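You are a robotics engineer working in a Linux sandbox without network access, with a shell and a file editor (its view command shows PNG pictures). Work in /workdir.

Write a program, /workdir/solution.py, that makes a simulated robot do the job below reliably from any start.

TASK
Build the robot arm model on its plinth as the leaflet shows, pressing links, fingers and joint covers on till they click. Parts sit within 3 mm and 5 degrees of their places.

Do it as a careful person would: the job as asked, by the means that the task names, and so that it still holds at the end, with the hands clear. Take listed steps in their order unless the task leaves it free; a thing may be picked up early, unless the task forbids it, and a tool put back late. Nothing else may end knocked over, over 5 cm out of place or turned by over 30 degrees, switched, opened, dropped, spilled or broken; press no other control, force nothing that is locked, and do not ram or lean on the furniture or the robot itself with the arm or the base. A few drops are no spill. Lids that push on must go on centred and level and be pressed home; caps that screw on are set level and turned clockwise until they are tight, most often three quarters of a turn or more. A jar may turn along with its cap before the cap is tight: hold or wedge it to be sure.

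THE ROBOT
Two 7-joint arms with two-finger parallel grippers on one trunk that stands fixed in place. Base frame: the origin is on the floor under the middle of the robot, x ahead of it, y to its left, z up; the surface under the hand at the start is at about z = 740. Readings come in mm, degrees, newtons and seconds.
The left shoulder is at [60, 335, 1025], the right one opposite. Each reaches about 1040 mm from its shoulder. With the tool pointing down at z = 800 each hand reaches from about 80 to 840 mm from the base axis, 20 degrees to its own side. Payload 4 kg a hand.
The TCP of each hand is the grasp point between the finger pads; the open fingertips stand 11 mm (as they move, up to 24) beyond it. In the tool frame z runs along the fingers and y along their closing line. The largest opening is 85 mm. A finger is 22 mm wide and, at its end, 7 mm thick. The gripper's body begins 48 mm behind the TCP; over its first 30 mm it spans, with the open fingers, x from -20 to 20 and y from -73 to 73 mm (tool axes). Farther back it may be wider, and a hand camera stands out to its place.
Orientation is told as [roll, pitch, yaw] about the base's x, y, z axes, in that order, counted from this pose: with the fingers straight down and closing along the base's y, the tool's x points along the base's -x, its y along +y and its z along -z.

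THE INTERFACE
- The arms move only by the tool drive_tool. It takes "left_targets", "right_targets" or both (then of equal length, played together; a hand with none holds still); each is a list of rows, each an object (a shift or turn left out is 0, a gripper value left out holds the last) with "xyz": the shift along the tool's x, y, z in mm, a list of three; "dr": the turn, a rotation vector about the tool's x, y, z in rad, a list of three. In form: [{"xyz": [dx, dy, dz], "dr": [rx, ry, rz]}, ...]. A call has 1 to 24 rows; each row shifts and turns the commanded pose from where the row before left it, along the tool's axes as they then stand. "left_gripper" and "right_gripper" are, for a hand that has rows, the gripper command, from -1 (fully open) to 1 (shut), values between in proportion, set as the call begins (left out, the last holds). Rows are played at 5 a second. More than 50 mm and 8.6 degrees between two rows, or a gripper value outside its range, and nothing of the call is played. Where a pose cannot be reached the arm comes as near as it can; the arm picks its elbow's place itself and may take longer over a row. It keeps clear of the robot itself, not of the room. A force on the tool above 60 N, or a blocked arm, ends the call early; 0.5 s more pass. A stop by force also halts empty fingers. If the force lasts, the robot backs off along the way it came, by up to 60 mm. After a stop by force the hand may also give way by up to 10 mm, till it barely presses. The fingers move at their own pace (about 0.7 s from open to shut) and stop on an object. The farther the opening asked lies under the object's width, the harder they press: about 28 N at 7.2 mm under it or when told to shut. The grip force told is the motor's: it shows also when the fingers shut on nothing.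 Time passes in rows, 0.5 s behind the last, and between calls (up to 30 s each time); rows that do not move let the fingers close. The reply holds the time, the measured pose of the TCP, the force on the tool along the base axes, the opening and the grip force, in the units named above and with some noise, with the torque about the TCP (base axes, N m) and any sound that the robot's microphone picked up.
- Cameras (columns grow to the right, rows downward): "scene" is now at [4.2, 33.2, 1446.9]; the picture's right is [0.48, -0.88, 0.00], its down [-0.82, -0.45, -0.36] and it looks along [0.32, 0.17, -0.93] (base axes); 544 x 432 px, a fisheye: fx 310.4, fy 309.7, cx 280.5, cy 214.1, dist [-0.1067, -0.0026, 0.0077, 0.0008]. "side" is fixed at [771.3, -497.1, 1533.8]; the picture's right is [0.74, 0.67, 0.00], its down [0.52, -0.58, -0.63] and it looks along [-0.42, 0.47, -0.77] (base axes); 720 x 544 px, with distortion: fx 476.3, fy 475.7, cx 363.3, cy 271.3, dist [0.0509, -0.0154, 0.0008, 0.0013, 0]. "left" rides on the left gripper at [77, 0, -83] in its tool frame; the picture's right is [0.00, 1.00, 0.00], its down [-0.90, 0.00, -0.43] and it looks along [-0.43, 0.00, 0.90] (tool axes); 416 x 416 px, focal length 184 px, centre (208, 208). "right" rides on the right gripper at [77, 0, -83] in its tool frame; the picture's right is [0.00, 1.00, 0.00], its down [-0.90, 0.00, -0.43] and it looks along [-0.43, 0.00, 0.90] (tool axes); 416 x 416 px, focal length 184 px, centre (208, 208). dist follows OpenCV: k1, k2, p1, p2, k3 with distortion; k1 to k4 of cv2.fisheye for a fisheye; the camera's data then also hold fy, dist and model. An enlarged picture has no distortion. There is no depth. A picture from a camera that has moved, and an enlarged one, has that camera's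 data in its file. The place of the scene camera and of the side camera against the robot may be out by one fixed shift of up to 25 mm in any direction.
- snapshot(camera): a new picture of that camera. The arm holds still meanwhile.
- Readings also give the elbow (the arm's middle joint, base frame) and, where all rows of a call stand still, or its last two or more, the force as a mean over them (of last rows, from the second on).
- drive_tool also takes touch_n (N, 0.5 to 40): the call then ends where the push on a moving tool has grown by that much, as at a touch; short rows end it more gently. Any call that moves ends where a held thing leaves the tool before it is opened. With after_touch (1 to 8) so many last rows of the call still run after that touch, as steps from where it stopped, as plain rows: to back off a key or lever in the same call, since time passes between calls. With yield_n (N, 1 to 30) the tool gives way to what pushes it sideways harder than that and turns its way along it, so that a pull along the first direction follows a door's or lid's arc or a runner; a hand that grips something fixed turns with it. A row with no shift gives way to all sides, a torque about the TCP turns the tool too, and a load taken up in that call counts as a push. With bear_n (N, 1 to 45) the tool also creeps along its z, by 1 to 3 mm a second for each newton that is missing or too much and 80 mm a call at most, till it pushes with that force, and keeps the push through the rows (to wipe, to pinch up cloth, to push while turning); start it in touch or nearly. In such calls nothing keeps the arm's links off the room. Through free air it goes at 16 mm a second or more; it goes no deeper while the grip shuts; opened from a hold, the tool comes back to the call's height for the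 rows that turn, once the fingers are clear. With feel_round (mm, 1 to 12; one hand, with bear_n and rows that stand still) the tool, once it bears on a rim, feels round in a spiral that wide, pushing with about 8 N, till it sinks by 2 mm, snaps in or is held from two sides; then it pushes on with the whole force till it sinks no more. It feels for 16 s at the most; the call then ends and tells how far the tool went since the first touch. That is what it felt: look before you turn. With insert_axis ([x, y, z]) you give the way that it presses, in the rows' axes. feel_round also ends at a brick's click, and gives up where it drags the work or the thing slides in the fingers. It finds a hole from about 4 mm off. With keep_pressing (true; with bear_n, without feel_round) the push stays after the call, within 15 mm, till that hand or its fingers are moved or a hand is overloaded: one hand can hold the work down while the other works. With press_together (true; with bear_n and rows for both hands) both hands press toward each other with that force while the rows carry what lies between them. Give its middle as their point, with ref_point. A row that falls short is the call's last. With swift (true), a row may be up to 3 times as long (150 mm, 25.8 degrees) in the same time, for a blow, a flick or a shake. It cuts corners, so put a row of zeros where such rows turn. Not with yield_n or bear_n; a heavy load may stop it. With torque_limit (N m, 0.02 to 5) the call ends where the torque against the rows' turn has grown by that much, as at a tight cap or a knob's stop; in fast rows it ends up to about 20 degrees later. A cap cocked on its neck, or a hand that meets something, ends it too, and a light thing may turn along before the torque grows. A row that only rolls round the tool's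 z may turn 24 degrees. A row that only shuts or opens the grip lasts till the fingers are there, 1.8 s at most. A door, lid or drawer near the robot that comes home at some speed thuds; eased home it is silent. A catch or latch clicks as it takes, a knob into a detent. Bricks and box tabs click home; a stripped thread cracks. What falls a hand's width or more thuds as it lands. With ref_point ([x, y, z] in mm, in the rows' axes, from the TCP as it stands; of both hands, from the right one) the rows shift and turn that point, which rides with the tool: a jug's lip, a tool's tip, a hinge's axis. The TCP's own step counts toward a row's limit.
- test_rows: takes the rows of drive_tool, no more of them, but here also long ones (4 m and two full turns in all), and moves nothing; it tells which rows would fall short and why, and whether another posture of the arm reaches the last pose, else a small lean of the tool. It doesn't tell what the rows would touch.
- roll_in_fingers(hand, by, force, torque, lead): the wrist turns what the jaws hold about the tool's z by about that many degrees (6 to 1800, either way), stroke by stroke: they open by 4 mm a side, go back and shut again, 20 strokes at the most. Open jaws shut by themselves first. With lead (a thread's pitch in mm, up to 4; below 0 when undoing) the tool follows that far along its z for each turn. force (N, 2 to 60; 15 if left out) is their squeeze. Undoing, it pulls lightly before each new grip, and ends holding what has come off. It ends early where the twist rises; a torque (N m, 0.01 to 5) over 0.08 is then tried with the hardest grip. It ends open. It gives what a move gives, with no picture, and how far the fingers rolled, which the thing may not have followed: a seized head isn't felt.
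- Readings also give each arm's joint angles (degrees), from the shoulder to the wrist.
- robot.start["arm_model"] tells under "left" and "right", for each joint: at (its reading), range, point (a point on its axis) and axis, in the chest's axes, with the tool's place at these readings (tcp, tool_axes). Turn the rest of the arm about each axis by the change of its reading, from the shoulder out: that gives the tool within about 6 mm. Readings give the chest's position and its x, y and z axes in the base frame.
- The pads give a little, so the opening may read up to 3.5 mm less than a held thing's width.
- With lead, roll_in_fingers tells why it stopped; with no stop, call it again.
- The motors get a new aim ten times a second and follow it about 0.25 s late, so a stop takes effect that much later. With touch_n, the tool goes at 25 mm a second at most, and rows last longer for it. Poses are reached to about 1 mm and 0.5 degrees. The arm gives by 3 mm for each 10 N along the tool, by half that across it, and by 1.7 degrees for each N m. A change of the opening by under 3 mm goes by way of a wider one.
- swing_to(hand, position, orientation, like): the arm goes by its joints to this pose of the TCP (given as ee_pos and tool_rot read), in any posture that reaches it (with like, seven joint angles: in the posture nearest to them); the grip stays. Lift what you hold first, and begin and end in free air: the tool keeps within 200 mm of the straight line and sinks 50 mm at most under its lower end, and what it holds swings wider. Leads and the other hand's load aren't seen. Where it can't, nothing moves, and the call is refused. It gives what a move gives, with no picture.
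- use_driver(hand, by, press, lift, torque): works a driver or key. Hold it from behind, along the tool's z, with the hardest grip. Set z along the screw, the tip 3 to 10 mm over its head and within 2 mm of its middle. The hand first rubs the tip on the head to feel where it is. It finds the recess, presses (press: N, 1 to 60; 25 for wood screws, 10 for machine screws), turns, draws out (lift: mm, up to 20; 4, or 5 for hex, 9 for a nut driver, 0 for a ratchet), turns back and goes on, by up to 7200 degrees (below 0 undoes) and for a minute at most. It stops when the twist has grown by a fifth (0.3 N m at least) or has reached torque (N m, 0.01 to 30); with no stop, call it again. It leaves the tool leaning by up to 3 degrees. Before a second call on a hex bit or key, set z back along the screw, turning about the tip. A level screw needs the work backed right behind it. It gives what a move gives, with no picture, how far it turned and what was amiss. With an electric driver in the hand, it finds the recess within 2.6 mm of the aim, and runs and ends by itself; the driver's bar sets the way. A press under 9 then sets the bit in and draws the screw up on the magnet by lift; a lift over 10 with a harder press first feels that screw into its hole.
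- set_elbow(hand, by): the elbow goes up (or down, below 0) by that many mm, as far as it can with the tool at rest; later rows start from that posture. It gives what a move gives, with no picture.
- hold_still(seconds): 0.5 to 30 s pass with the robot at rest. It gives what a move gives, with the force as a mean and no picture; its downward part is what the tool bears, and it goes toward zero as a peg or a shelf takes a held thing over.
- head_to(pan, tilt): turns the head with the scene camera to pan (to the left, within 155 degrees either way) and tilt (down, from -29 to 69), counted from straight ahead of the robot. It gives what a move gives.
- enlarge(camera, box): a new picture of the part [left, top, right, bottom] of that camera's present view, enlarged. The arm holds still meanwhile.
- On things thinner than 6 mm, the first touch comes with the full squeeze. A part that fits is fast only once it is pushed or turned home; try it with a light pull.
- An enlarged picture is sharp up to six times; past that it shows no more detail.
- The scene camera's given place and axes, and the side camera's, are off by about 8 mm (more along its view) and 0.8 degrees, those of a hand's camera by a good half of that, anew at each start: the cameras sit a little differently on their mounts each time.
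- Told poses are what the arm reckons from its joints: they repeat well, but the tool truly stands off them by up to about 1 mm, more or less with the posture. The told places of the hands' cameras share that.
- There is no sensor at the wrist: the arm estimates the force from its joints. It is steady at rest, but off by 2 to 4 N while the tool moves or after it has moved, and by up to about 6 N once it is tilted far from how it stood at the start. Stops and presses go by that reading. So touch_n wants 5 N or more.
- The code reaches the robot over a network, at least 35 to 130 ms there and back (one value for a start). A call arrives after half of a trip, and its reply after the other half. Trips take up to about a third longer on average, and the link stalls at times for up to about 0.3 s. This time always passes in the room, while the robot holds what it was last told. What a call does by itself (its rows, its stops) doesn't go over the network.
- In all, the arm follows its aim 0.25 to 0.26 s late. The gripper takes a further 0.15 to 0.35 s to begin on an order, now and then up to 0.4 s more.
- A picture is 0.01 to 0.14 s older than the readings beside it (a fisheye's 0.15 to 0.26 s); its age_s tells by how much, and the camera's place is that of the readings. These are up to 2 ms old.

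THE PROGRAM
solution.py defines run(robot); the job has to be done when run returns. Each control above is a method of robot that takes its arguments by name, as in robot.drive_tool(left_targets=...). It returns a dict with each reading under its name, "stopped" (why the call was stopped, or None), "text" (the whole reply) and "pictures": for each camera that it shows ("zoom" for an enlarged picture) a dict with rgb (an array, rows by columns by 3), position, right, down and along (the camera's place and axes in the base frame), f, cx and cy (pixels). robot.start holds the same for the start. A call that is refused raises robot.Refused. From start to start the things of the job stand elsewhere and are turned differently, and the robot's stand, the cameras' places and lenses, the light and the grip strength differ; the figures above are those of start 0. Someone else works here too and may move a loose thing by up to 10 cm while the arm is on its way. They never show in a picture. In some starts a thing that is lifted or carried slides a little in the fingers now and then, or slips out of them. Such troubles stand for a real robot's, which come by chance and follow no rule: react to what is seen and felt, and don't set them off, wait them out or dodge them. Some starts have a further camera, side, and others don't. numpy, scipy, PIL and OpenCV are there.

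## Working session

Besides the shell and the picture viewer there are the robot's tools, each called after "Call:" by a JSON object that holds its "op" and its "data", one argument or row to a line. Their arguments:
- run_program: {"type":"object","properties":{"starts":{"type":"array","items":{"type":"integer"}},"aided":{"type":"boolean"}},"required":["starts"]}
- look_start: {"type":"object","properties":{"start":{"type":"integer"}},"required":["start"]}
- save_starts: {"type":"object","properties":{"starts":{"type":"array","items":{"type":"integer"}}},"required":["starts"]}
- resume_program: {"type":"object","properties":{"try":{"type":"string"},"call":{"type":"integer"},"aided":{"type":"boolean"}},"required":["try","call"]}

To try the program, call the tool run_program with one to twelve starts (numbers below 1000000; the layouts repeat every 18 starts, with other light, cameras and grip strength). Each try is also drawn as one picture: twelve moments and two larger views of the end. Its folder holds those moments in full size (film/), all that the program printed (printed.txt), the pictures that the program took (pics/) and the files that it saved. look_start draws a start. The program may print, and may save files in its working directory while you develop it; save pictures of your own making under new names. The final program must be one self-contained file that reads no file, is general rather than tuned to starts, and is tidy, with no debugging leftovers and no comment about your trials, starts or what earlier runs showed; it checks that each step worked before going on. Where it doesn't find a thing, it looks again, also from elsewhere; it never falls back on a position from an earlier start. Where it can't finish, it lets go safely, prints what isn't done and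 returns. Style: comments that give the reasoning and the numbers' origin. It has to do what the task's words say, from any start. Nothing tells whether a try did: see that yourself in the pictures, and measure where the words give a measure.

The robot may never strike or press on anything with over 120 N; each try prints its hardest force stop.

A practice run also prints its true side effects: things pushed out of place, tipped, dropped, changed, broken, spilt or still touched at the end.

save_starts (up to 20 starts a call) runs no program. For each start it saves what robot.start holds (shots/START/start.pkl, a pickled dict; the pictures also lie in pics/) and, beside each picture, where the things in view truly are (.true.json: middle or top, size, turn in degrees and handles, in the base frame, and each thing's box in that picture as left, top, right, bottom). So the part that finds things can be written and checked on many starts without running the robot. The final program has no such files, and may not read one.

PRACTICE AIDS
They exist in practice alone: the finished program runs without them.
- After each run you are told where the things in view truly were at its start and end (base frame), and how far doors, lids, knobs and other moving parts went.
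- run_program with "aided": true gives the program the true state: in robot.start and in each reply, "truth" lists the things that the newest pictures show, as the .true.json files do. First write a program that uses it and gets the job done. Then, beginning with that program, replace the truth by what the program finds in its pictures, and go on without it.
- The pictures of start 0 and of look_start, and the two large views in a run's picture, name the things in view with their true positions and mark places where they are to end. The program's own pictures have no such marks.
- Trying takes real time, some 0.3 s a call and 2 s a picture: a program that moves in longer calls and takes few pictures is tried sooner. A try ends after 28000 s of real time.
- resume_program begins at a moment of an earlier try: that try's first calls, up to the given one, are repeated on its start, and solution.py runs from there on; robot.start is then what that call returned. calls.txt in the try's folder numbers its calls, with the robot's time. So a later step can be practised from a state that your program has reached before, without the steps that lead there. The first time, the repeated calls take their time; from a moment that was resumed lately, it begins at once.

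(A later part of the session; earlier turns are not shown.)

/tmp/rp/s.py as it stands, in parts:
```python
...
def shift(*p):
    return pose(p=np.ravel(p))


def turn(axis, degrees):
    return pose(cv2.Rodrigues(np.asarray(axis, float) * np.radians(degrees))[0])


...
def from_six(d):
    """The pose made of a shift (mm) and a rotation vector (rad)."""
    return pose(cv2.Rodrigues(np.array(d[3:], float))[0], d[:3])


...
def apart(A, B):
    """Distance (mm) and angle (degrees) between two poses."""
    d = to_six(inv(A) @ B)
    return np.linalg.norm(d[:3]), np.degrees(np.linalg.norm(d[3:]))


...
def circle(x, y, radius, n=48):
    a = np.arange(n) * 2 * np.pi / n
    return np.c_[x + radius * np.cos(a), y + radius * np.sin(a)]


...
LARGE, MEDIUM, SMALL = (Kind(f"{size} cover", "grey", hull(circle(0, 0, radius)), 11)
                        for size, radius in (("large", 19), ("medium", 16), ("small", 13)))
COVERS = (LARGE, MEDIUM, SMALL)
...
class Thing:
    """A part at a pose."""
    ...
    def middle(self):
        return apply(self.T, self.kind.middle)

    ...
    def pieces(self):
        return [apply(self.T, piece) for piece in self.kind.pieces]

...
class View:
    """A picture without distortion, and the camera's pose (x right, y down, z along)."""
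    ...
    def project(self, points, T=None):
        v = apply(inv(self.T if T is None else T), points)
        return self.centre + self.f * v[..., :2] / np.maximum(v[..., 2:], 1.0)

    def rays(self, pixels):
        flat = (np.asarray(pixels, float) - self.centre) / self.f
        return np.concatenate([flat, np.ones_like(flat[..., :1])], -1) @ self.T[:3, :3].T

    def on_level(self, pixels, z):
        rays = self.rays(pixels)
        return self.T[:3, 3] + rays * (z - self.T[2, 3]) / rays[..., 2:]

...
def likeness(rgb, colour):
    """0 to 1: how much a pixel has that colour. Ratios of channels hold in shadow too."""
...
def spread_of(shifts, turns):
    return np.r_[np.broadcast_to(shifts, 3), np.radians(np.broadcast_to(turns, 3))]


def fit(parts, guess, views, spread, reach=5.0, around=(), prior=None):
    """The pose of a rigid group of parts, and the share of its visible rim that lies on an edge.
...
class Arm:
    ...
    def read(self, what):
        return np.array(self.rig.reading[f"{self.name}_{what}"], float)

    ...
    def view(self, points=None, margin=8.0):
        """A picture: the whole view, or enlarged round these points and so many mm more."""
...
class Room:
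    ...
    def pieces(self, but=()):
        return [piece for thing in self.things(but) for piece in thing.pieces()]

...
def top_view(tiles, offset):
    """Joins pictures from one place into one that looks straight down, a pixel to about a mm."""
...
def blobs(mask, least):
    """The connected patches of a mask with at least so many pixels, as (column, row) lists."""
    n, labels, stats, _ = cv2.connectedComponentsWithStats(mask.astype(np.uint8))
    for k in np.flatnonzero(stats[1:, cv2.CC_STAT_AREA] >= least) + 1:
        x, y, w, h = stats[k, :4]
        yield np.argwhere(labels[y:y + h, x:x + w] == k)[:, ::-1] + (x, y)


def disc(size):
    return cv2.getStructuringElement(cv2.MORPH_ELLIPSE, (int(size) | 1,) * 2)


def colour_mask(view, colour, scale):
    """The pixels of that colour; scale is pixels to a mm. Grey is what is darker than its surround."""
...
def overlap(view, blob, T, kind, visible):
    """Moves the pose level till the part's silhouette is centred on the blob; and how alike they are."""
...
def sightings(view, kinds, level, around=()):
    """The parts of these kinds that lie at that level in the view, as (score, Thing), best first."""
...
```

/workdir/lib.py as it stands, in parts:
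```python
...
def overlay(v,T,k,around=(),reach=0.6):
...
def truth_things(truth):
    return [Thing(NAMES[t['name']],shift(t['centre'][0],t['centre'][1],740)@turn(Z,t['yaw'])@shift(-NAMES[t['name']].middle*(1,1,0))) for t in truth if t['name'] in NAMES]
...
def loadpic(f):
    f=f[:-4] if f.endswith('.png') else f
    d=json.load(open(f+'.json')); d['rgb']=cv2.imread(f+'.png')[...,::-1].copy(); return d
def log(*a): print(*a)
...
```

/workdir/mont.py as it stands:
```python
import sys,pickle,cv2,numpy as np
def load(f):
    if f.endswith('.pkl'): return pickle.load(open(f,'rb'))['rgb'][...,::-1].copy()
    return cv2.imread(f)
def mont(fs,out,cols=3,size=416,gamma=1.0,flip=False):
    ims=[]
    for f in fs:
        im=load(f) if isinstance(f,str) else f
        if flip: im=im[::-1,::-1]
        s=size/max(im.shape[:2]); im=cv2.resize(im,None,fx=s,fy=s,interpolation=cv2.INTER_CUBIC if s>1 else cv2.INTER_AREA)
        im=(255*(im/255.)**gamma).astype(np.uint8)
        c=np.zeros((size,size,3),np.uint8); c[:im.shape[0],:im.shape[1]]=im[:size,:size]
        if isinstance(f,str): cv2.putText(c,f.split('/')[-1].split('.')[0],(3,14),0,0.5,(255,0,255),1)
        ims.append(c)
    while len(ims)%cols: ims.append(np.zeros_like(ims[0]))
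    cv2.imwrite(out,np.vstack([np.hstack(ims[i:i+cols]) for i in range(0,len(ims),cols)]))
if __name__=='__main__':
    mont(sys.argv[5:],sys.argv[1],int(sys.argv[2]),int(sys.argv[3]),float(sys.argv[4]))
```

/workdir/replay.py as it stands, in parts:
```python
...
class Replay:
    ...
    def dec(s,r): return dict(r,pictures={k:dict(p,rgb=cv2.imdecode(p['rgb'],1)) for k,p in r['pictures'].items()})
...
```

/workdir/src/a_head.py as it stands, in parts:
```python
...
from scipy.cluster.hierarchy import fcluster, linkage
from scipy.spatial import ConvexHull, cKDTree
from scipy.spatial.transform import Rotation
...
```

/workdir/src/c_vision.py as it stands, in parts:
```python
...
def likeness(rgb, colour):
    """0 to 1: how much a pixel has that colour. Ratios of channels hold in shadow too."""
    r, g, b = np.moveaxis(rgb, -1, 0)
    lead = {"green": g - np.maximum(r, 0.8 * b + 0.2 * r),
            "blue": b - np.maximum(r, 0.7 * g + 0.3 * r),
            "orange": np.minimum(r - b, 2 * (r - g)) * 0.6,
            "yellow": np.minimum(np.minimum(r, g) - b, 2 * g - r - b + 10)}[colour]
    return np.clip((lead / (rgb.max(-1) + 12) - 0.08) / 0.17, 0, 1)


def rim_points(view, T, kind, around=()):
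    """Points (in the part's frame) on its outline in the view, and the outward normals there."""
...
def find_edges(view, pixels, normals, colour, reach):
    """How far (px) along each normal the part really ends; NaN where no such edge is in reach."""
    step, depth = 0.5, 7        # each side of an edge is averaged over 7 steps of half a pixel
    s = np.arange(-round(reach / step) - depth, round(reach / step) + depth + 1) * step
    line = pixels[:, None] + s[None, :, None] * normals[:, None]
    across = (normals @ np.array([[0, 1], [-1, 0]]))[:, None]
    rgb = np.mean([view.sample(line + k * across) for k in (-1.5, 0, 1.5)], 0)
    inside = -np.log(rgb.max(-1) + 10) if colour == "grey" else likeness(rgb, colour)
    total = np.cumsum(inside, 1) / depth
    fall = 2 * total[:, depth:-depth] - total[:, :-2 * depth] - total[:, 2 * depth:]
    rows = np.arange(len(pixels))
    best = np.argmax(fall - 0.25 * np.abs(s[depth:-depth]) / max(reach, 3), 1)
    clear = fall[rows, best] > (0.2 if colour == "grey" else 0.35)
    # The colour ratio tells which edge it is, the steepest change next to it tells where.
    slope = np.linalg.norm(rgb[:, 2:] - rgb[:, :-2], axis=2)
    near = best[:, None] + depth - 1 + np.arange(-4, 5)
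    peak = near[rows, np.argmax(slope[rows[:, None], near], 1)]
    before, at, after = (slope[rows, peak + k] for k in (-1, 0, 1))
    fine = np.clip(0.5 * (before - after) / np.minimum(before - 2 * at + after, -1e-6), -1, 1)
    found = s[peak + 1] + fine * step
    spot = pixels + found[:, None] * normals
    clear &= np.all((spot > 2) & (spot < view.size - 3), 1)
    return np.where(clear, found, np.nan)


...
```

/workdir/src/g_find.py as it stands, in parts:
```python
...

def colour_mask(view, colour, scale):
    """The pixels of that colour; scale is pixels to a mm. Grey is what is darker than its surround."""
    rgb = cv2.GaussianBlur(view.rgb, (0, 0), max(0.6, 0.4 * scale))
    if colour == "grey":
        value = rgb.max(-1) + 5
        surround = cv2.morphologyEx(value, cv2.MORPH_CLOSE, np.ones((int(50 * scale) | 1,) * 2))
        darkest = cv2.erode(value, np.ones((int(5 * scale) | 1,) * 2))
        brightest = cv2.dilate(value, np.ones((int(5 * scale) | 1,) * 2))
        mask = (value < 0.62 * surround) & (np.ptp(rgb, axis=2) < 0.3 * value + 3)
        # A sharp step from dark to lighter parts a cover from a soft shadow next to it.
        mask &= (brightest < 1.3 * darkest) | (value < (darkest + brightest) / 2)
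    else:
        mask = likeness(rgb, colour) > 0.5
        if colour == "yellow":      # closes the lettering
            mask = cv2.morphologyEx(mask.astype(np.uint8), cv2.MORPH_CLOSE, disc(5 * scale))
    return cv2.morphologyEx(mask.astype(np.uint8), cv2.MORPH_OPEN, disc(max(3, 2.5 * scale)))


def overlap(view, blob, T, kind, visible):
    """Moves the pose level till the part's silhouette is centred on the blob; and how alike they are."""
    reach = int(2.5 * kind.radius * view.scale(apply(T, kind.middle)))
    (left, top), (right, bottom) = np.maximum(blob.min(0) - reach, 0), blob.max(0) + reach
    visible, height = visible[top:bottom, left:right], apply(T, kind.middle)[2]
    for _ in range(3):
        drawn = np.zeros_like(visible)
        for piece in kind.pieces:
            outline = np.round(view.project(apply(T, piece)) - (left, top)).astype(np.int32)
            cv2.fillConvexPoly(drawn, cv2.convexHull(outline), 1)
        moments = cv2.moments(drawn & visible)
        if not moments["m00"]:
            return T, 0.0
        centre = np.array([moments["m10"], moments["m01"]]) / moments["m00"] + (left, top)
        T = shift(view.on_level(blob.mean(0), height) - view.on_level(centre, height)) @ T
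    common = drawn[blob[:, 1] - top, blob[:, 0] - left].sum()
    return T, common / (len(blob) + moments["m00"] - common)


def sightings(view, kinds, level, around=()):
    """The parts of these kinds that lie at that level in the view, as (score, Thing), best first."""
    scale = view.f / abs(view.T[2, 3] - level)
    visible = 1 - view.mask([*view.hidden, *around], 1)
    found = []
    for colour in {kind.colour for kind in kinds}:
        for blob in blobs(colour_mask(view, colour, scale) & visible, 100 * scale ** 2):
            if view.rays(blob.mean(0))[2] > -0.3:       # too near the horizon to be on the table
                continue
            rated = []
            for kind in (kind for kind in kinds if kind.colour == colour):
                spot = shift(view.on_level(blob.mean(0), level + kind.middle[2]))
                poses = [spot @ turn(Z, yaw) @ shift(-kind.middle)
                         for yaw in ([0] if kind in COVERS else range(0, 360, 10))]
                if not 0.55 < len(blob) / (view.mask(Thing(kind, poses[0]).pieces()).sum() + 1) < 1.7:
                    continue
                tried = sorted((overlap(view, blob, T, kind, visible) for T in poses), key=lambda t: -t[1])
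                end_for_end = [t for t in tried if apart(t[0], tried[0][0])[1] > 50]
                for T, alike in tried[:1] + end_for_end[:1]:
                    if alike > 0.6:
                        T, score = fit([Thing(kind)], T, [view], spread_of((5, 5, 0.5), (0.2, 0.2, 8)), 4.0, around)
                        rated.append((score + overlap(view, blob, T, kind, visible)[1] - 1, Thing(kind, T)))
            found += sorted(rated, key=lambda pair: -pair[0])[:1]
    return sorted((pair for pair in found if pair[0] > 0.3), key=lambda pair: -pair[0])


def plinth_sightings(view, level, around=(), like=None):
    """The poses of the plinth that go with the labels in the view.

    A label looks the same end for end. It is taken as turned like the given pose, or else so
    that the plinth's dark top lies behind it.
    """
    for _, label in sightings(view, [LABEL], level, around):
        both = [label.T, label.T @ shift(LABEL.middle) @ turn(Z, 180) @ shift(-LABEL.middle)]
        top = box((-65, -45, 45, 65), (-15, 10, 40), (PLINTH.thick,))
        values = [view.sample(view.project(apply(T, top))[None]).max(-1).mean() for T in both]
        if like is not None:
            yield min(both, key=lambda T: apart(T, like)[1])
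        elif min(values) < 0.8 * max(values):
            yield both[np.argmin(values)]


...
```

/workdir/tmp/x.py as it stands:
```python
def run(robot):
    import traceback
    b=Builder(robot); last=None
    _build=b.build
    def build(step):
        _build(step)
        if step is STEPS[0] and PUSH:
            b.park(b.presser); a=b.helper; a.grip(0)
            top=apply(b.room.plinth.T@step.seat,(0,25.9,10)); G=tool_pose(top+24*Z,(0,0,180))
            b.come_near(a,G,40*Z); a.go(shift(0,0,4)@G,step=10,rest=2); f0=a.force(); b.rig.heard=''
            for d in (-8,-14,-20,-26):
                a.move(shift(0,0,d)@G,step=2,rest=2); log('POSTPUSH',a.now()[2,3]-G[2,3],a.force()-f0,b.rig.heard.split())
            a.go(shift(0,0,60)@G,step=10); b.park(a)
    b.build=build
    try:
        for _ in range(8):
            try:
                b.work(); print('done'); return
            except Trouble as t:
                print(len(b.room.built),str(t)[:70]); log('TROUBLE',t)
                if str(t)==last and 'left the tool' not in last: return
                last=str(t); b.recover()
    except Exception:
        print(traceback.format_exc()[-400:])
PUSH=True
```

View /workdir/start0/pics/000_side.png

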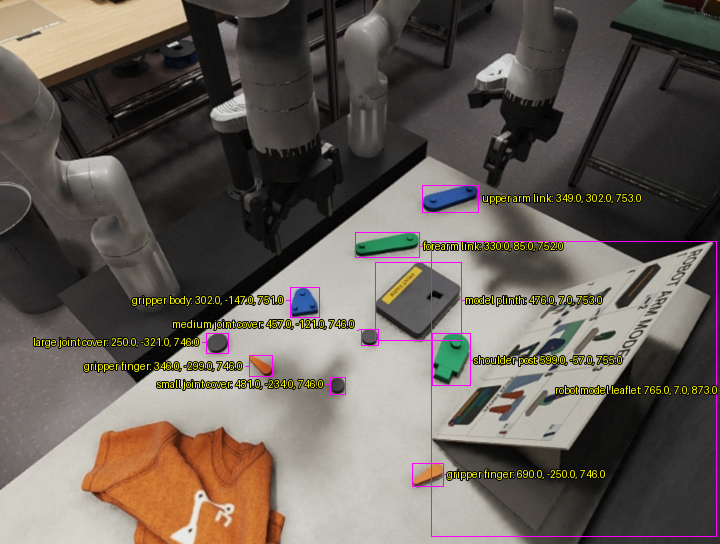

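```bash
cd /workdir && ls runs/016_start2 | head -30; ls runs/016_start2/film; grep -v '^   #' runs/016_start2/log.txt | cut -c1-200 | tail -40; ls tmp | head -80; ls pics | head
```

```text
calls.txt
film
film.png
log.txt
pics
printed.txt
rec.pkl
solution.py
v001_load_189.jpg
v001_load_189.pkl
v002_load_192.jpg
v002_load_192.pkl
v003_model_193.jpg
v003_model_193.pkl
v004_model_206.jpg
v004_model_206.pkl
v005_load_232.jpg
v005_load_232.pkl
v006_load_235.jpg
v006_load_235.pkl
v007_model_236.jpg
v007_model_236.pkl
v008_model_255.jpg
v008_model_255.pkl
v009_load_273.jpg
v009_load_273.pkl
v010_load_277.jpg
v010_load_277.pkl
v011_model_279.jpg
v011_model_279.pkl
00_0s.png
01_25s.png
02_59s.png
03_89s.png
04_137s.png
05_188s.png
06_279s.png
07_350s.png
08_485s.png
09_604s.png
10_791s.png
11_859s.png
LOAD gripper body 1.0 [-0.18 -0.73 -0.78] [ 0.04  0.11 -0.06] TRUTH d [-0.2 -0.  -0.1] yaw -179.0 tilt 92
LOAD gripper body 0.98 [0.16 0.19 0.12] [ 0.08 -0.03  0.01] TRUTH d [ 0.2  0.5 -0.3] yaw -179.0 tilt 92
MODEL 4 0.97 [520.94 -10.42 739.  ] [1.76 0.17] 179.89 TRUTH d [ 0.4  0.6 -0.4] yaw -180.0 tilt 92
PRESS -4.5 short 5.3 push 1.3 [] side [-0.3  -0.22  5.31]
PRESS -1.0 short 1.5 push 2.0 [] side [-0.01 -0.24  1.51]
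PRESS 0.5 short 0.3 push 3.0 [] side [-0.11 -0.18  0.31]
PRESS 2.0 short -0.8 push 5.0 [] side [-0.11 -0.07 -0.77]
PRESS 3.5 short -1.0 push 5.9 ['snap'] side [-0.19  0.07 -1.07]
MODEL 1 0.87 [520.53 -11.09 738.97] [1.98 0.1 ] -179.42 TRUTH d [-1.1 -0.5 -0.6] yaw -180.0 tilt 92
STEP inner finger
LOOK finger 22 [ 595.21 -150.48  745.93] 50.7 moved 1.8 TRUTH d [ 0.2 -0.5 -0.1] yaw 51.0 tilt 0
LOAD finger 0.96 [-1.21 -0.6   0.93] [0.03 2.45 0.27] TRUTH d [ 0.4  0.1 -0.8] yaw -179.0 tilt 94
LOAD finger 0.95 [ 0.18  0.09 -0.76] [ 0.01  0.25 -0.09] TRUTH d [ 0.  -0.1 -0.6] yaw -179.0 tilt 94
MODEL 4 0.97 [521.1  -10.88 739.28] [1.94 0.19] 179.87 TRUTH d [-0.4  0.2 -0.4] yaw -180.0 tilt 92
PRESS -4.0 short 5.5 push 2.4 [] side [-0.77  0.17  5.47]
PRESS -1.0 short 4.0 push 6.2 [] side [-1.02  0.22  3.97]
PRESS 0.5 short 3.1 push 9.2 [] side [-0.93  0.28  3.07]
LOAD finger 0.94 [-1.95  0.21 -0.06] [-0.01 -0.38 -0.06] TRUTH d [-0.1  0.5 -0. ] yaw 180.0 tilt 94
LOAD finger 0.99 [-0.77 -0.08  0.47] [-0.01 -0.26  0.02] TRUTH d [-0.3  0.2 -0.9] yaw 180.0 tilt 94
MODEL 4 0.97 [521.07 -10.58 739.19] [1.81 0.15] 179.89 TRUTH d [-0.3  0.1 -0.4] yaw -180.0 tilt 92
PRESS -4.0 short 4.4 push 1.1 [] side [-0.21 -0.04  4.44]
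PRESS -1.0 short 1.6 push 1.6 [] side [-0.11 -0.23  1.64]
PRESS 0.5 short 0.0 push 1.8 [] side [-0.52  0.12  0.03]
PRESS 2.0 short -1.1 push 3.9 ['snap'] side [-0.67 -0.02 -1.07]
MODEL 1 0.93 [520.57 -10.98 739.26] [1.91 0.24] 179.91 TRUTH d [ 0.  -0.3 -0.6] yaw -180.0 tilt 92
STEP outer finger
CARRY finger right 90 0 [ 492.67 -319.67  745.81] -> [ 445.   -275.    745.93] 0
LOOK finger 22 [ 493.33 -319.52  745.93] -2.5 moved 0.8 TRUTH d [ 0.3  0.5 -0.1] yaw -3.0 tilt 0
LOOK finger 22 [ 444.9  -274.9   745.93] -1.8 moved 0.5 TRUTH d [-0.1  0.1 -0.1] yaw -2.0 tilt 0
LOOK finger 22 [ 445.13 -275.05  745.93] -1.9 moved 0.3 TRUTH d [ 0.1 -0.  -0.1] yaw -2.0 tilt 0
LOAD finger 0.96 [-1.17 -0.61  0.02] [-0.01  0.19  0.78] TRUTH d [-0.4 -0.1 -1.2] yaw 180.0 tilt 92
LOAD finger 0.96 [ 0.33  0.44 -0.24] [-0.01  0.09 -0.05] TRUTH d [-0.  -0.4 -0.4] yaw 180.0 tilt 92
MODEL 4 0.96 [520.92 -10.6  739.29] [1.9  0.25] 179.84 TRUTH d [ 0.4  0.1 -0.6] yaw -180.0 tilt 92
PRESS -4.0 short 4.9 push 2.8 [] side [-0.31 -0.06  4.87]
PRESS -1.0 short 1.9 push 0.2 [] side [ 0.03 -0.5   1.88]
PRESS 0.5 short 0.2 push 2.1 [] side [ 0.03 -0.26  0.17]
PRESS 2.0 short -0.8 push 2.5 ['snap'] side [-0.27 -0.04 -0.74]
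MODEL 1 0.88 [521.22 -11.2  739.29] [1.93 0.25] 179.92 TRUTH d [-0.3 -0.4 -0.7] yaw -180.0 tilt 92
STEP small cover
TROUBLE the small cover is not where it was
a.png
b.png
ba.pkl
ba.py
fits.pkl
gaps.py
m.png
r2.py
scene0.png
scene1.png
t.py
vis.py
x.py
y.py
```

```bash
cd /workdir && ls runs/016_start2/pics | grep png | tail -22; tail -30 runs/016_start2/log.txt | cut -c1-200
```

```text
404_zoom.png
405_zoom.png
406_zoom.png
424_zoom.png
425_zoom.png
426_zoom.png
428_zoom.png
429_zoom.png
430_zoom.png
449_zoom.png
455_zoom.png
465_zoom.png
473_zoom.png
484_zoom.png
485_zoom.png
486_zoom.png
488_zoom.png
489_zoom.png
490_zoom.png
512_zoom.png
519_zoom.png
520_zoom.png
   #445 812.4 drive r 5  [448.1, -22.4, 894.5] [1.0, 68.3, -89.2] F [0.2, 2.4, -0.1] w 0.0 23.2 q [-28, 60, -47, 117, -68, 32, 154]  
   #446 813.8 drive r 4  [448.2, -18.9, 894.3] [1.1, 68.3, -89.1] F [1.0, 1.4, -0.6] w 0.0 23.0 q [-28, 60, -47, 117, -68, 31, 155]  
   #447 815.0 drive l 3  [448.6, 74.4, 891.7] [159.9, 88.6, -110.1] F [1.5, 2.3, 0.5] w 18.0 30.8 q [-49, 95, -65, 111, -27, 32, 135]  
   #448 816.5 drive l 4  [447.8, 59.3, 891.0] [160.1, 88.6, -109.9] F [0.8, 1.0, -1.0] w 18.0 30.9 q [-47, 96, -65, 112, -28, 30, 136]  
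   #449 817.7 drive l 3  [448.9, 59.5, 891.9] [165.4, 88.1, -104.6] F [0.2, 1.1, -1.2] w 18.0 30.9 q [-47, 96, -65, 111, -28, 31, 137]  
   #450 818.9 drive l 3  [447.9, 59.4, 891.0] [143.8, 88.3, -126.3] F [0.8, 1.5, -0.8] w 18.0 30.5 q [-47, 96, -65, 112, -28, 30, 136]  
   #451 820.1 drive l 3  [447.8, 59.2, 892.0] [160.6, 88.6, -108.9] F [0.5, 1.3, -1.4] w 18.0 30.4 q [-48, 96, -66, 112, -28, 29, 137]  
   #452 821.3 drive l 3  [448.9, 59.4, 890.9] [165.1, 88.1, -105.0] F [0.3, 0.8, -1.8] w 18.0 30.5 q [-47, 96, -65, 111, -28, 31, 137]  
   #453 823.1 drive l 6  [448.5, 53.3, 891.4] [165.9, 88.0, -104.1] F [-0.8, 3.6, -0.9] w 18.0 30.6 q [-47, 97, -66, 112, -28, 30, 137]  
PRESS -4.0 short 4.9 push 2.8 [] side [-0.31 -0.06  4.87]
   #454 824.6 drive l 4  [448.2, 50.3, 891.1] [165.2, 88.1, -104.9] F [-0.4, 1.0, -1.0] w 18.0 31.2 q [-46, 97, -66, 112, -28, 29, 137]  
PRESS -1.0 short 1.9 push 0.2 [] side [ 0.03 -0.5   1.88]
   #455 825.8 drive l 3  [448.2, 48.6, 891.4] [165.5, 88.1, -104.6] F [-0.3, 3.0, -0.1] w 18.0 30.6 q [-46, 97, -66, 112, -28, 29, 137]  
PRESS 0.5 short 0.2 push 2.1 [] side [ 0.03 -0.26  0.17]
   #456 827.0 drive l 3  [448.4, 47.7, 891.7] [164.4, 88.2, -105.5] F [-1.1, 3.4, -0.2] w 18.0 30.9 q [-46, 97, -66, 112, -28, 28, 137]  ['heard: snap']
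PRESS 2.0 short -0.8 push 2.5 ['snap'] side [-0.27 -0.04 -0.74]
   #457 828.1 drive l 2  [448.4, 48.8, 891.4] [164.6, 88.1, -105.4] F [0.6, 1.0, -1.3] w 18.0 31.4 q [-46, 97, -66, 112, -28, 29, 137]  
   #458 829.3 drive l 1 {'left_gripper': 0.36} [448.0, 48.8, 891.6] [165.3, 88.1, -104.7] F [-0.5, 1.2, 0.0] w 27.2 0.1 q [-46, 97, -66, 112, -28, 29, 137]  
   #459 830.5 drive l 3  [449.0, 70.0, 891.0] [163.3, 88.1, -106.6] F [1.1, 0.6, -1.1] w 27.2 0.0 q [-49, 96, -65, 111, -27, 32, 136]  
   #460 831.7 drive r 3  [448.0, -43.3, 895.3] [1.1, 68.2, -89.2] F [0.8, 2.2, -0.6] w 0.0 22.4 q [-31, 58, -46, 118, -65, 34, 153]  
   #461 833.2 drive l 4  [448.7, 119.2, 889.5] [164.2, 88.1, -105.8] F [0.4, 0.5, -0.6] w 27.2 0.2 q [-54, 92, -61, 110, -26, 41, 136]  
MODEL 1 0.88 [521.22 -11.2  739.29] [1.93 0.25] 179.92 TRUTH d [-0.3 -0.4 -0.7] yaw -180.0 tilt 92
STEP small cover
   #463 836.6 swing r 0  [465.0, -200.4, 969.8] [15.4, 45.7, -67.5] F [0.4, 2.0, -1.5] w 0.0 23.7 q [-44, 36, -46, 105, -27, 56, 126]  
   #464 839.3 swing r 0  [409.8, -465.1, 1059.9] [0.0, 0.2, -89.9] F [0.1, 3.0, 1.1] w 0.0 22.9 q [-56, 14, -43, 92, 9, 78, 102]  
   #465 848.7 swing l 0  [376.7, 110.9, 803.1] [42.2, -20.9, 162.3] F [-0.9, 0.9, -0.6] w 27.2 0.0 q [-19, 58, -39, 103, -10, 51, 6]  
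   #466 856.1 swing l 0  [443.6, 123.5, 945.7] [-0.1, -0.1, -90.3] F [-1.2, 1.4, -0.4] w 27.2 0.1 q [14, 24, -20, 97, 9, 61, -126]  
   #467 857.8 swing l 0  [444.0, 123.7, 835.4] [0.0, 0.0, -90.0] F [-0.5, 1.4, 0.8] w 27.2 0.0 q [16, 34, -18, 105, 15, 43, -132]  
   #468 859.0 drive l 1 {'left_gripper': 0.01} [444.1, 123.7, 835.4] [0.0, 0.0, -90.0] F [-0.5, 1.4, 0.7] w 42.5 0.1 q [16, 34, -18, 105, 15, 43, -132]  
TROUBLE the small cover is not where it was
```

```bash
cd /workdir && python3 mont.py tmp/m.png 4 400 0.6 runs/016_start2/pics/519_zoom.png runs/016_start2/pics/520_zoom.png runs/016_start2/pics/512_zoom.png runs/016_start2/film/11_859s.png
```

```text
(no output)
```

View /workdir/tmp/m.png

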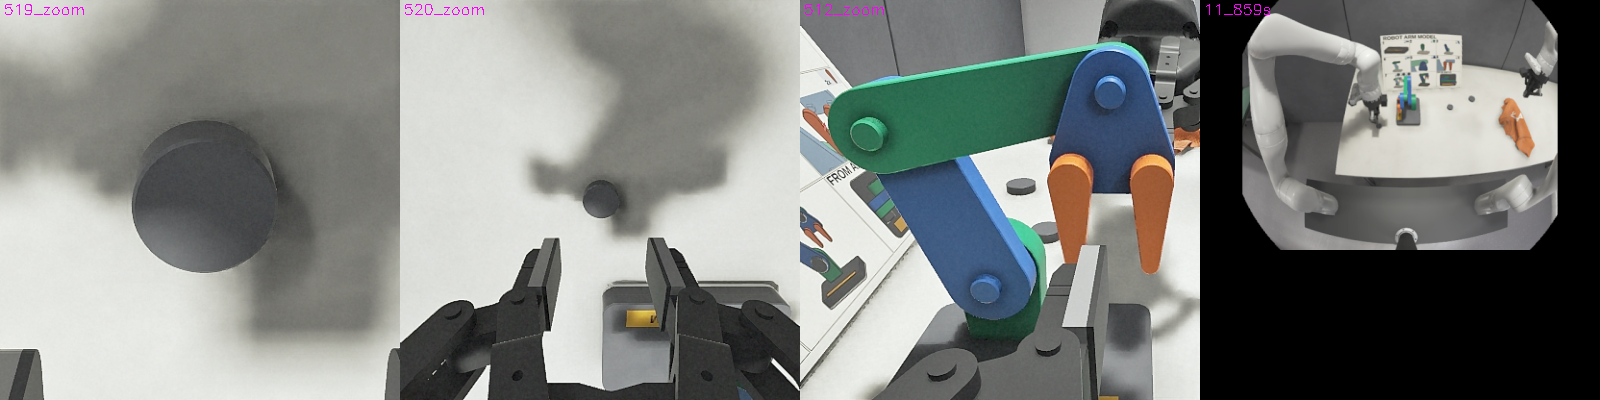

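```bash
cd /workdir && cat > tmp/t.py <<'E'
from lib import *
fs=['runs/016_start2/pics/519_zoom.png','runs/016_start2/pics/512_zoom.png']
for r in ('016_start5','016_start3','015_start1'):
    print(r,[l[:120] for l in open('runs/%s/log.txt'%r) if 'cover' in l and not l.startswith('SURVEY')][:6])
im=loadpic(fs[0])['rgb'].astype(np.float32)
for n,(x,y) in dict(top=(230,200),top2=(180,250),side=(210,135),sh=(310,230),sh2=(250,110),lit=(100,300),pen=(100,200)).items():
    c=im[y-4:y+5,x-4:x+5].reshape(-1,3); print(n,c.mean(0),c.std(0),c.mean(0)[2]/c.mean(0)[0])
b=cv2.GaussianBlur(im,(0,0),1.5)
r=np.log((b[...,2]+3)/(b[...,0]+3))
cv2.imwrite('tmp/a.png',np.clip(128+r*600,0,255).astype(np.uint8))
E
python3 tmp/t.py; ls runs/016_start5/pics | grep png | tail -12
```

```text
016_start5 ['STEP small cover\n', 'LOOK small cover 22 [256.92 -99.2  745.25] 0.0 moved 4.0 TRUTH d [-0.1 -0.2 -0.7] yaw -166.0 tilt 0\n', 'LOOK small cover 22 [270.12 -99.62 745.25] 90.1 moved 0.5 TRUTH d [ 0.1  0.4 -0.7] yaw -75.0 tilt 0\n', 'STEP small cover\n', 'LOOK small cover 22 [270.05 -99.75 745.25] 0.0 moved 3.9 TRUTH d [ 0.   0.3 -0.7] yaw -75.0 tilt 0\n']
016_start3 []
015_start1 []
top [30.41 31.62 32.2 ] [1.76 1.58 1.85] 1.0588714
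top2 [63.15 65.4  65.93] [2.87 2.86 3.01] 1.0439882
side [30.53 31.11 30.53] [1.47 1.4  1.42] 1.0
sh [38.12 38.28 36.06] [2.09 2.1  1.95] 0.94591975
sh2 [65.32 65.28 60.09] [2.11 2.07 1.97] 0.91986394
lit [214.8  217.53 210.77] [1.56 1.69 1.7 ] 0.98120576
pen [132.63 132.75 121.19] [16.52 17.07 16.15] 0.9137113
420_zoom.png
421_zoom.png
442_zoom.png
449_zoom.png
461_zoom.png
465_zoom.png
466_zoom.png
467_zoom.png
468_zoom.png
469_zoom.png
470_zoom.png
476_zoom.png
```

View /workdir/tmp/a.png

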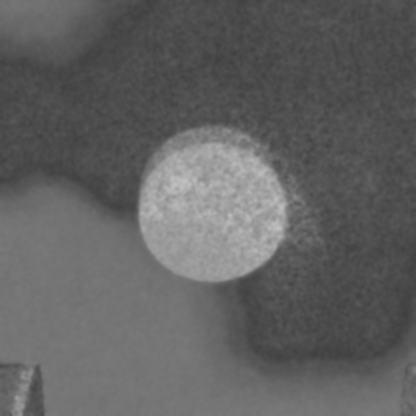

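```bash
cd /workdir && python3 - <<'E'
import re
def sub(f,a,b,n=1):
    s=open(f).read(); assert s.count(a)>=1,(f,a); open(f,'w').write(s.replace(a,b))
open('tmp/ed.py','w').write('''def sub(f,a,b):
    f='/workdir/src/'+f+'.py'; s=open(f).read(); assert s.count(a)==1,(f,s.count(a),a); open(f,'w').write(s.replace(a,b))
def between(f,a,b,new):
    """replace from the start of a up to the start of b (None: end of file)"""
    f='/workdir/src/'+f+'.py'; s=open(f).read(); assert s.count(a)==1,(f,s.count(a),a); i=s.index(a); j=len(s) if b is None else s.index(b,i+1); open(f,'w').write(s[:i]+new+s[j:])
''')
E
cat > tmp/e1.py <<'E'
from ed import *
sub('c_vision','''    """0 to 1: how much a pixel has that colour. Ratios of channels hold in shadow too."""
    r, g, b = np.moveaxis(rgb, -1, 0)
''','''    """0 to 1: how much a pixel has that colour. Ratios of channels hold in shadow too.

    Grey has no such scale: it is only darker and bluer than the table beside it, and not coloured.
    """
    r, g, b = np.moveaxis(rgb, -1, 0)
    if colour == "grey":
        value = rgb.max(-1) + 10
        return (2 * np.clip(np.log((b + 10) / (r + 10)), -0.25, 0.15) - np.log(value)
                - 4 * np.maximum(np.ptp(rgb, axis=-1) / value - 0.17, 0))
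''')
sub('c_vision','''    inside = -np.log(rgb.max(-1) + 10) if colour == "grey" else likeness(rgb, colour)
    total = np.cumsum(inside, 1) / depth
''','''    total = np.cumsum(likeness(rgb, colour), 1) / depth
''')
between('g_find','def colour_mask','def overlap','''def colour_mask(view, colour, scale):
    """The pixels of that colour; scale is pixels to a mm. Grey is what is greyer than its surround."""
    like = likeness(cv2.GaussianBlur(view.rgb, (0, 0), max(0.6, 0.4 * scale)), colour)
    if colour == "grey":
        mask = like > cv2.morphologyEx(like, cv2.MORPH_OPEN, np.ones((int(50 * scale) | 1,) * 2)) + 0.3
    else:
        mask = like > 0.5
    if colour == "yellow":      # closes the lettering
        mask = cv2.morphologyEx(mask.astype(np.uint8), cv2.MORPH_CLOSE, disc(5 * scale))
    return cv2.morphologyEx(mask.astype(np.uint8), cv2.MORPH_OPEN, disc(max(3, 2.5 * scale)))


def rim_votes(view, like, kind, centres):
    """For a lying cover at each centre: the share of its rim that is on a sharp edge in the picture
    like. A shadow may be as dark as a cover, but its edge is soft."""
    outward = np.c_[circle(0, 0, 1, 24), np.zeros(24)]
    far = np.sign((centres - view.T[:3, 3]) @ outward.T)[..., None]     # there the top makes the outline
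    rim = centres[:, None] + kind.radius * outward + far * 4.8 * Z
    a, b, c, d = (map_coordinates(like, view.project(rim + mm * outward).T[::-1], order=1, mode="nearest")
                  for mm in (-3.9, -1.3, 1.3, 3.9))
    return np.clip((b - c - 0.5 * np.abs(a - b + c - d)) / 0.2, 0, 1).mean(0)


def cover_guesses(view, scale, visible, level):
    """Poses of lying covers that most of a rim votes for, as Things."""
    like = likeness(cv2.GaussianBlur(view.rgb, (0, 0), max(0.6, 0.3 * scale)), "grey")
    core = cv2.erode(colour_mask(view, "grey", scale) & visible, np.ones((int(7 * scale) | 1,) * 2))
    step = max(1, int(1.3 * scale))
    pixels = np.argwhere(core[::step, ::step])[:, ::-1] * step
    centres = view.on_level(pixels[view.rays(pixels)[:, 2] < -0.3], level + SMALL.middle[2])
    if not len(centres):
        return
    votes = np.array([rim_votes(view, like, kind, centres) for kind in COVERS])
    while votes.max() > 0.55:
        size, k = np.unravel_index(np.argmax(votes), votes.shape)
        votes[:, np.linalg.norm(centres - centres[k], axis=1) < 24] = 0
        yield Thing(COVERS[size], shift(centres[k] - SMALL.middle))


''')
between('g_find','def sightings','def plinth_sightings','''def sightings(view, kinds, level, around=()):
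    """The parts of these kinds that lie at that level in the view, as (score, Thing), best first."""
    scale = view.f / abs(view.T[2, 3] - level)
    visible = 1 - view.mask([*view.hidden, *around], 1)
    spread, found = spread_of((5, 5, 0.5), (0.2, 0.2, 8)), []
    colours = {kind.colour for kind in kinds}
    for cover in cover_guesses(view, scale, visible, level) if "grey" in colours else ():
        cover.T, score = fit([Thing(cover.kind)], cover.T, [view], spread, 2.0, around)
        found.append((score - 0.2, cover))
    for colour in colours - {"grey"}:
        for blob in blobs(colour_mask(view, colour, scale) & visible, 100 * scale ** 2):
            if view.rays(blob.mean(0))[2] > -0.3:       # too near the horizon to be on the table
                continue
            rated = []
            for kind in (kind for kind in kinds if kind.colour == colour):
                spot = shift(view.on_level(blob.mean(0), level + kind.middle[2]))
                poses = [spot @ turn(Z, yaw) @ shift(-kind.middle) for yaw in range(0, 360, 10)]
                if not 0.55 < len(blob) / (view.mask(Thing(kind, poses[0]).pieces()).sum() + 1) < 1.7:
                    continue
                tried = sorted((overlap(view, blob, T, kind, visible) for T in poses), key=lambda t: -t[1])
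                end_for_end = [t for t in tried if apart(t[0], tried[0][0])[1] > 50]
                for T, alike in tried[:1] + end_for_end[:1]:
                    if alike > 0.6:
                        T, score = fit([Thing(kind)], T, [view], spread, 4.0, around)
                        rated.append((score + overlap(view, blob, T, kind, visible)[1] - 1, Thing(kind, T)))
            found += sorted(rated, key=lambda pair: -pair[0])[:1]
    return sorted((pair for pair in found if pair[0] > 0.3), key=lambda pair: -pair[0])


''')
sub('a_head','from scipy.spatial import Conv','from scipy.ndimage import map_coordinates\nfrom scipy.spatial import Conv')
E
cd tmp && python3 e1.py && cd .. && cat > tmp/t.py <<'E'
from lib import *
d=pickle.load(open('runs/009_start0/data.pkl','rb')); print(type(d), d.keys() if hasattr(d,'keys') else len(d))
for f in ['runs/016_start2/pics/519_zoom','runs/016_start2/pics/520_zoom']:
    v=View(loadpic(f)); t=time.time()
    print([(round(s,2),t.kind.name,t.middle()) for s,t in sightings(v,COVERS,740)],time.time()-t)
E
python3 tmp/t.py
```

```text
<class 'dict'> dict_keys(['scene', 'tiles', 'left', 'right', 'truth'])
[] 0.09009146690368652
[(np.float64(0.68), 'small cover', array([448.76, 129.88, 745.38]))] 0.36797285079956055
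```

```bash
cd /workdir && cat > tmp/t.py <<'E'
from lib import *
v=View(loadpic('runs/016_start2/pics/519_zoom')); scale=v.f/abs(v.T[2,3]-740); print(scale)
m=colour_mask(v,'grey',scale); like=likeness(cv2.GaussianBlur(v.rgb,(0,0),0.3*scale),'grey')
gs=list(cover_guesses(v,scale,np.ones_like(m),740)); print([(g.kind.name,g.middle()) for g in gs])
ims=[np.dstack([m*255]*3),np.dstack([np.clip((like+5.8)*90,0,255).astype(np.uint8)]*3)]
for g in gs:
    T,s=fit([Thing(g.kind)],g.T,[v],spread_of((5,5,.5),(.2,.2,8)),2.0); print(s); ims.append(overlay(v,T,g.kind))
mont(ims,'tmp/m.png',len(ims),400)
E
python3 tmp/t.py; grep CAL runs/016_start2/log.txt
```

```text
6.211473565804277
[('small cover', array([449.42, 130.66, 745.5 ]))]
0.37333333333333335
CAL right 8 [ -3.89  -0.32 -12.95] [-0.53 -0.26 -0.22] level 740.38 miss [0.16 0.3 ] own [0.46 0.14 0.2  0.25 0.33 0.09] TRUTH d [0.1 0.3 0.4] yaw -13.0 tilt 0 -13.5
CAL left 8 [-3.47  5.52 -4.6 ] [ 0.22 -0.33  0.15] level 739.93 miss [0.07 0.17] own [0.36 0.32 0.38 0.3  0.28 0.1 ] TRUTH d [ 0.3 -0.2 -0.1] yaw -13.0 tilt 0 -13.5
```

View /workdir/tmp/m.png

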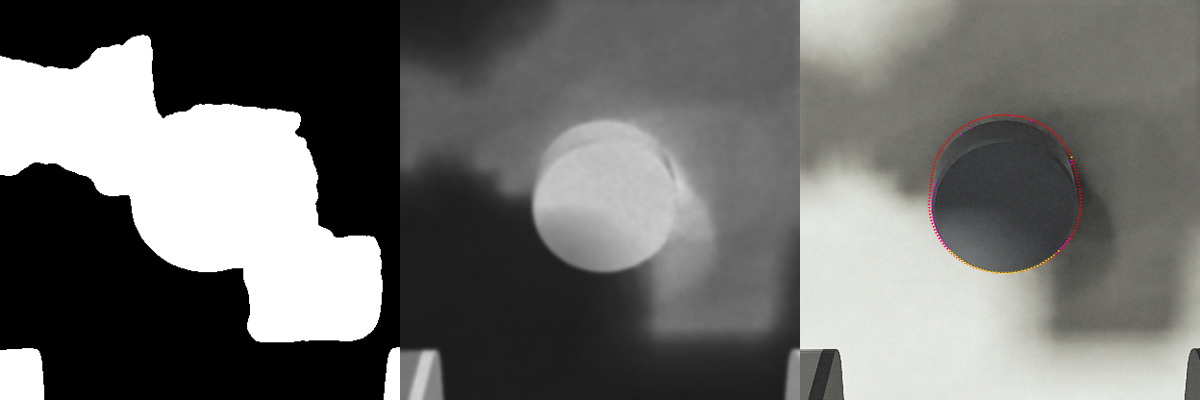

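```bash
cd /workdir && cat > tmp/t.py <<'E'
from lib import *
err=from_six(np.r_[-3.47,5.52,-4.6,np.radians([.22,-.33,.15])])
for f in ('519','520'):
    v=View(loadpic('runs/016_start2/pics/%s_zoom'%f),err)
    print([(round(s,2),t.kind.name,t.middle()) for s,t in sightings(v,COVERS,740)])
for k in (0,4,9,11,14):
    d=pickle.load(open('runs/009_start%d/data.pkl'%k,'rb'))
    top=top_view(d['tiles'][-6:],np.zeros(3)); t0=time.time()
    tr=[t for t in truth_things(d['truth']) if t.kind in COVERS]
    out=[]
    for s,t in sightings(top,COVERS,740):
        o=min(tr,key=lambda o:np.linalg.norm(o.middle()-t.middle())); e=np.linalg.norm(o.middle()-t.middle())
        out.append((round(float(s),2),t.kind.name[:3],'OK' if e<45 and o.kind is t.kind else 'X%s'%t.middle().round()))
    print(k,len(d['tiles']),out,round(time.time()-t0,1))
from replay import Replay
for r in sorted(glob.glob('runs/01[3-6]_*')):
    try: R=Replay(r)
    except Exception: continue
    idx=[i for i,x in enumerate(R.recs) if x[0]=='enlarge' and x[1]['camera']=='scene'][:6]
    top=top_view([R.dec(R.recs[i][2])['pictures']['zoom'] for i in idx],np.zeros(3))
    print(r,[(round(float(s),2),t.kind.name[:3],*t.middle()[:2].round().tolist()) for s,t in sightings(top,COVERS,740)])
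E
python3 tmp/t.py
```

```text
[(np.float64(0.55), 'small cover', array([444.38, 124.83, 745.2 ]))]
[(np.float64(0.69), 'small cover', array([444.36, 124.98, 745.37]))]
0 6 [(0.8, 'lar', 'OK'), (0.8, 'med', 'OK'), (0.8, 'sma', 'OK')] 3.0
4 6 [(0.8, 'med', 'OK'), (0.8, 'sma', 'OK'), (0.76, 'lar', 'OK')] 3.5
9 6 [(0.8, 'lar', 'OK'), (0.8, 'med', 'OK'), (0.8, 'sma', 'OK')] 2.1
11 6 [(0.8, 'lar', 'OK'), (0.8, 'med', 'OK'), (0.8, 'sma', 'OK')] 2.6
14 6 [(0.8, 'med', 'OK'), (0.8, 'sma', 'OK'), (0.8, 'lar', 'OK'), (0.31, 'sma', 'X[ 927. -347.  745.]')] 2.1
runs/013_start0 [(0.8, 'lar', 250.0, -336.0), (0.8, 'med', 459.0, -136.0), (0.8, 'sma', 481.0, -250.0)]
runs/013_start1 [(0.8, 'med', 416.0, 186.0), (0.8, 'sma', 513.0, -212.0), (0.78, 'lar', 312.0, -165.0)]
runs/014_start1 [(0.8, 'med', 416.0, 186.0), (0.8, 'sma', 513.0, -211.0), (0.78, 'lar', 312.0, -165.0)]
runs/014_start2 [(0.8, 'lar', 596.0, -362.0), (0.8, 'med', 537.0, -227.0), (0.8, 'sma', 435.0, -84.0)]
runs/015_start1 [(0.8, 'lar', 312.0, -165.0), (0.8, 'med', 416.0, 186.0), (0.8, 'sma', 513.0, -211.0)]
runs/015_start2 [(0.8, 'lar', 596.0, -362.0), (0.8, 'med', 536.0, -227.0), (0.8, 'sma', 435.0, -84.0)]
runs/015_start3 [(0.8, 'lar', 445.0, -157.0), (0.8, 'med', 531.0, -220.0), (0.8, 'sma', 449.0, -373.0)]
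runs/016_start2 [(0.8, 'lar', 596.0, -362.0), (0.8, 'med', 536.0, -227.0), (0.8, 'sma', 435.0, -84.0)]
runs/016_start3 [(0.8, 'lar', 445.0, -157.0), (0.8, 'med', 531.0, -220.0), (0.8, 'sma', 449.0, -373.0)]
runs/016_start5 [(0.8, 'sma', 261.0, -130.0), (0.78, 'med', 473.0, -263.0), (0.46, 'lar', 376.0, -417.0)]
```

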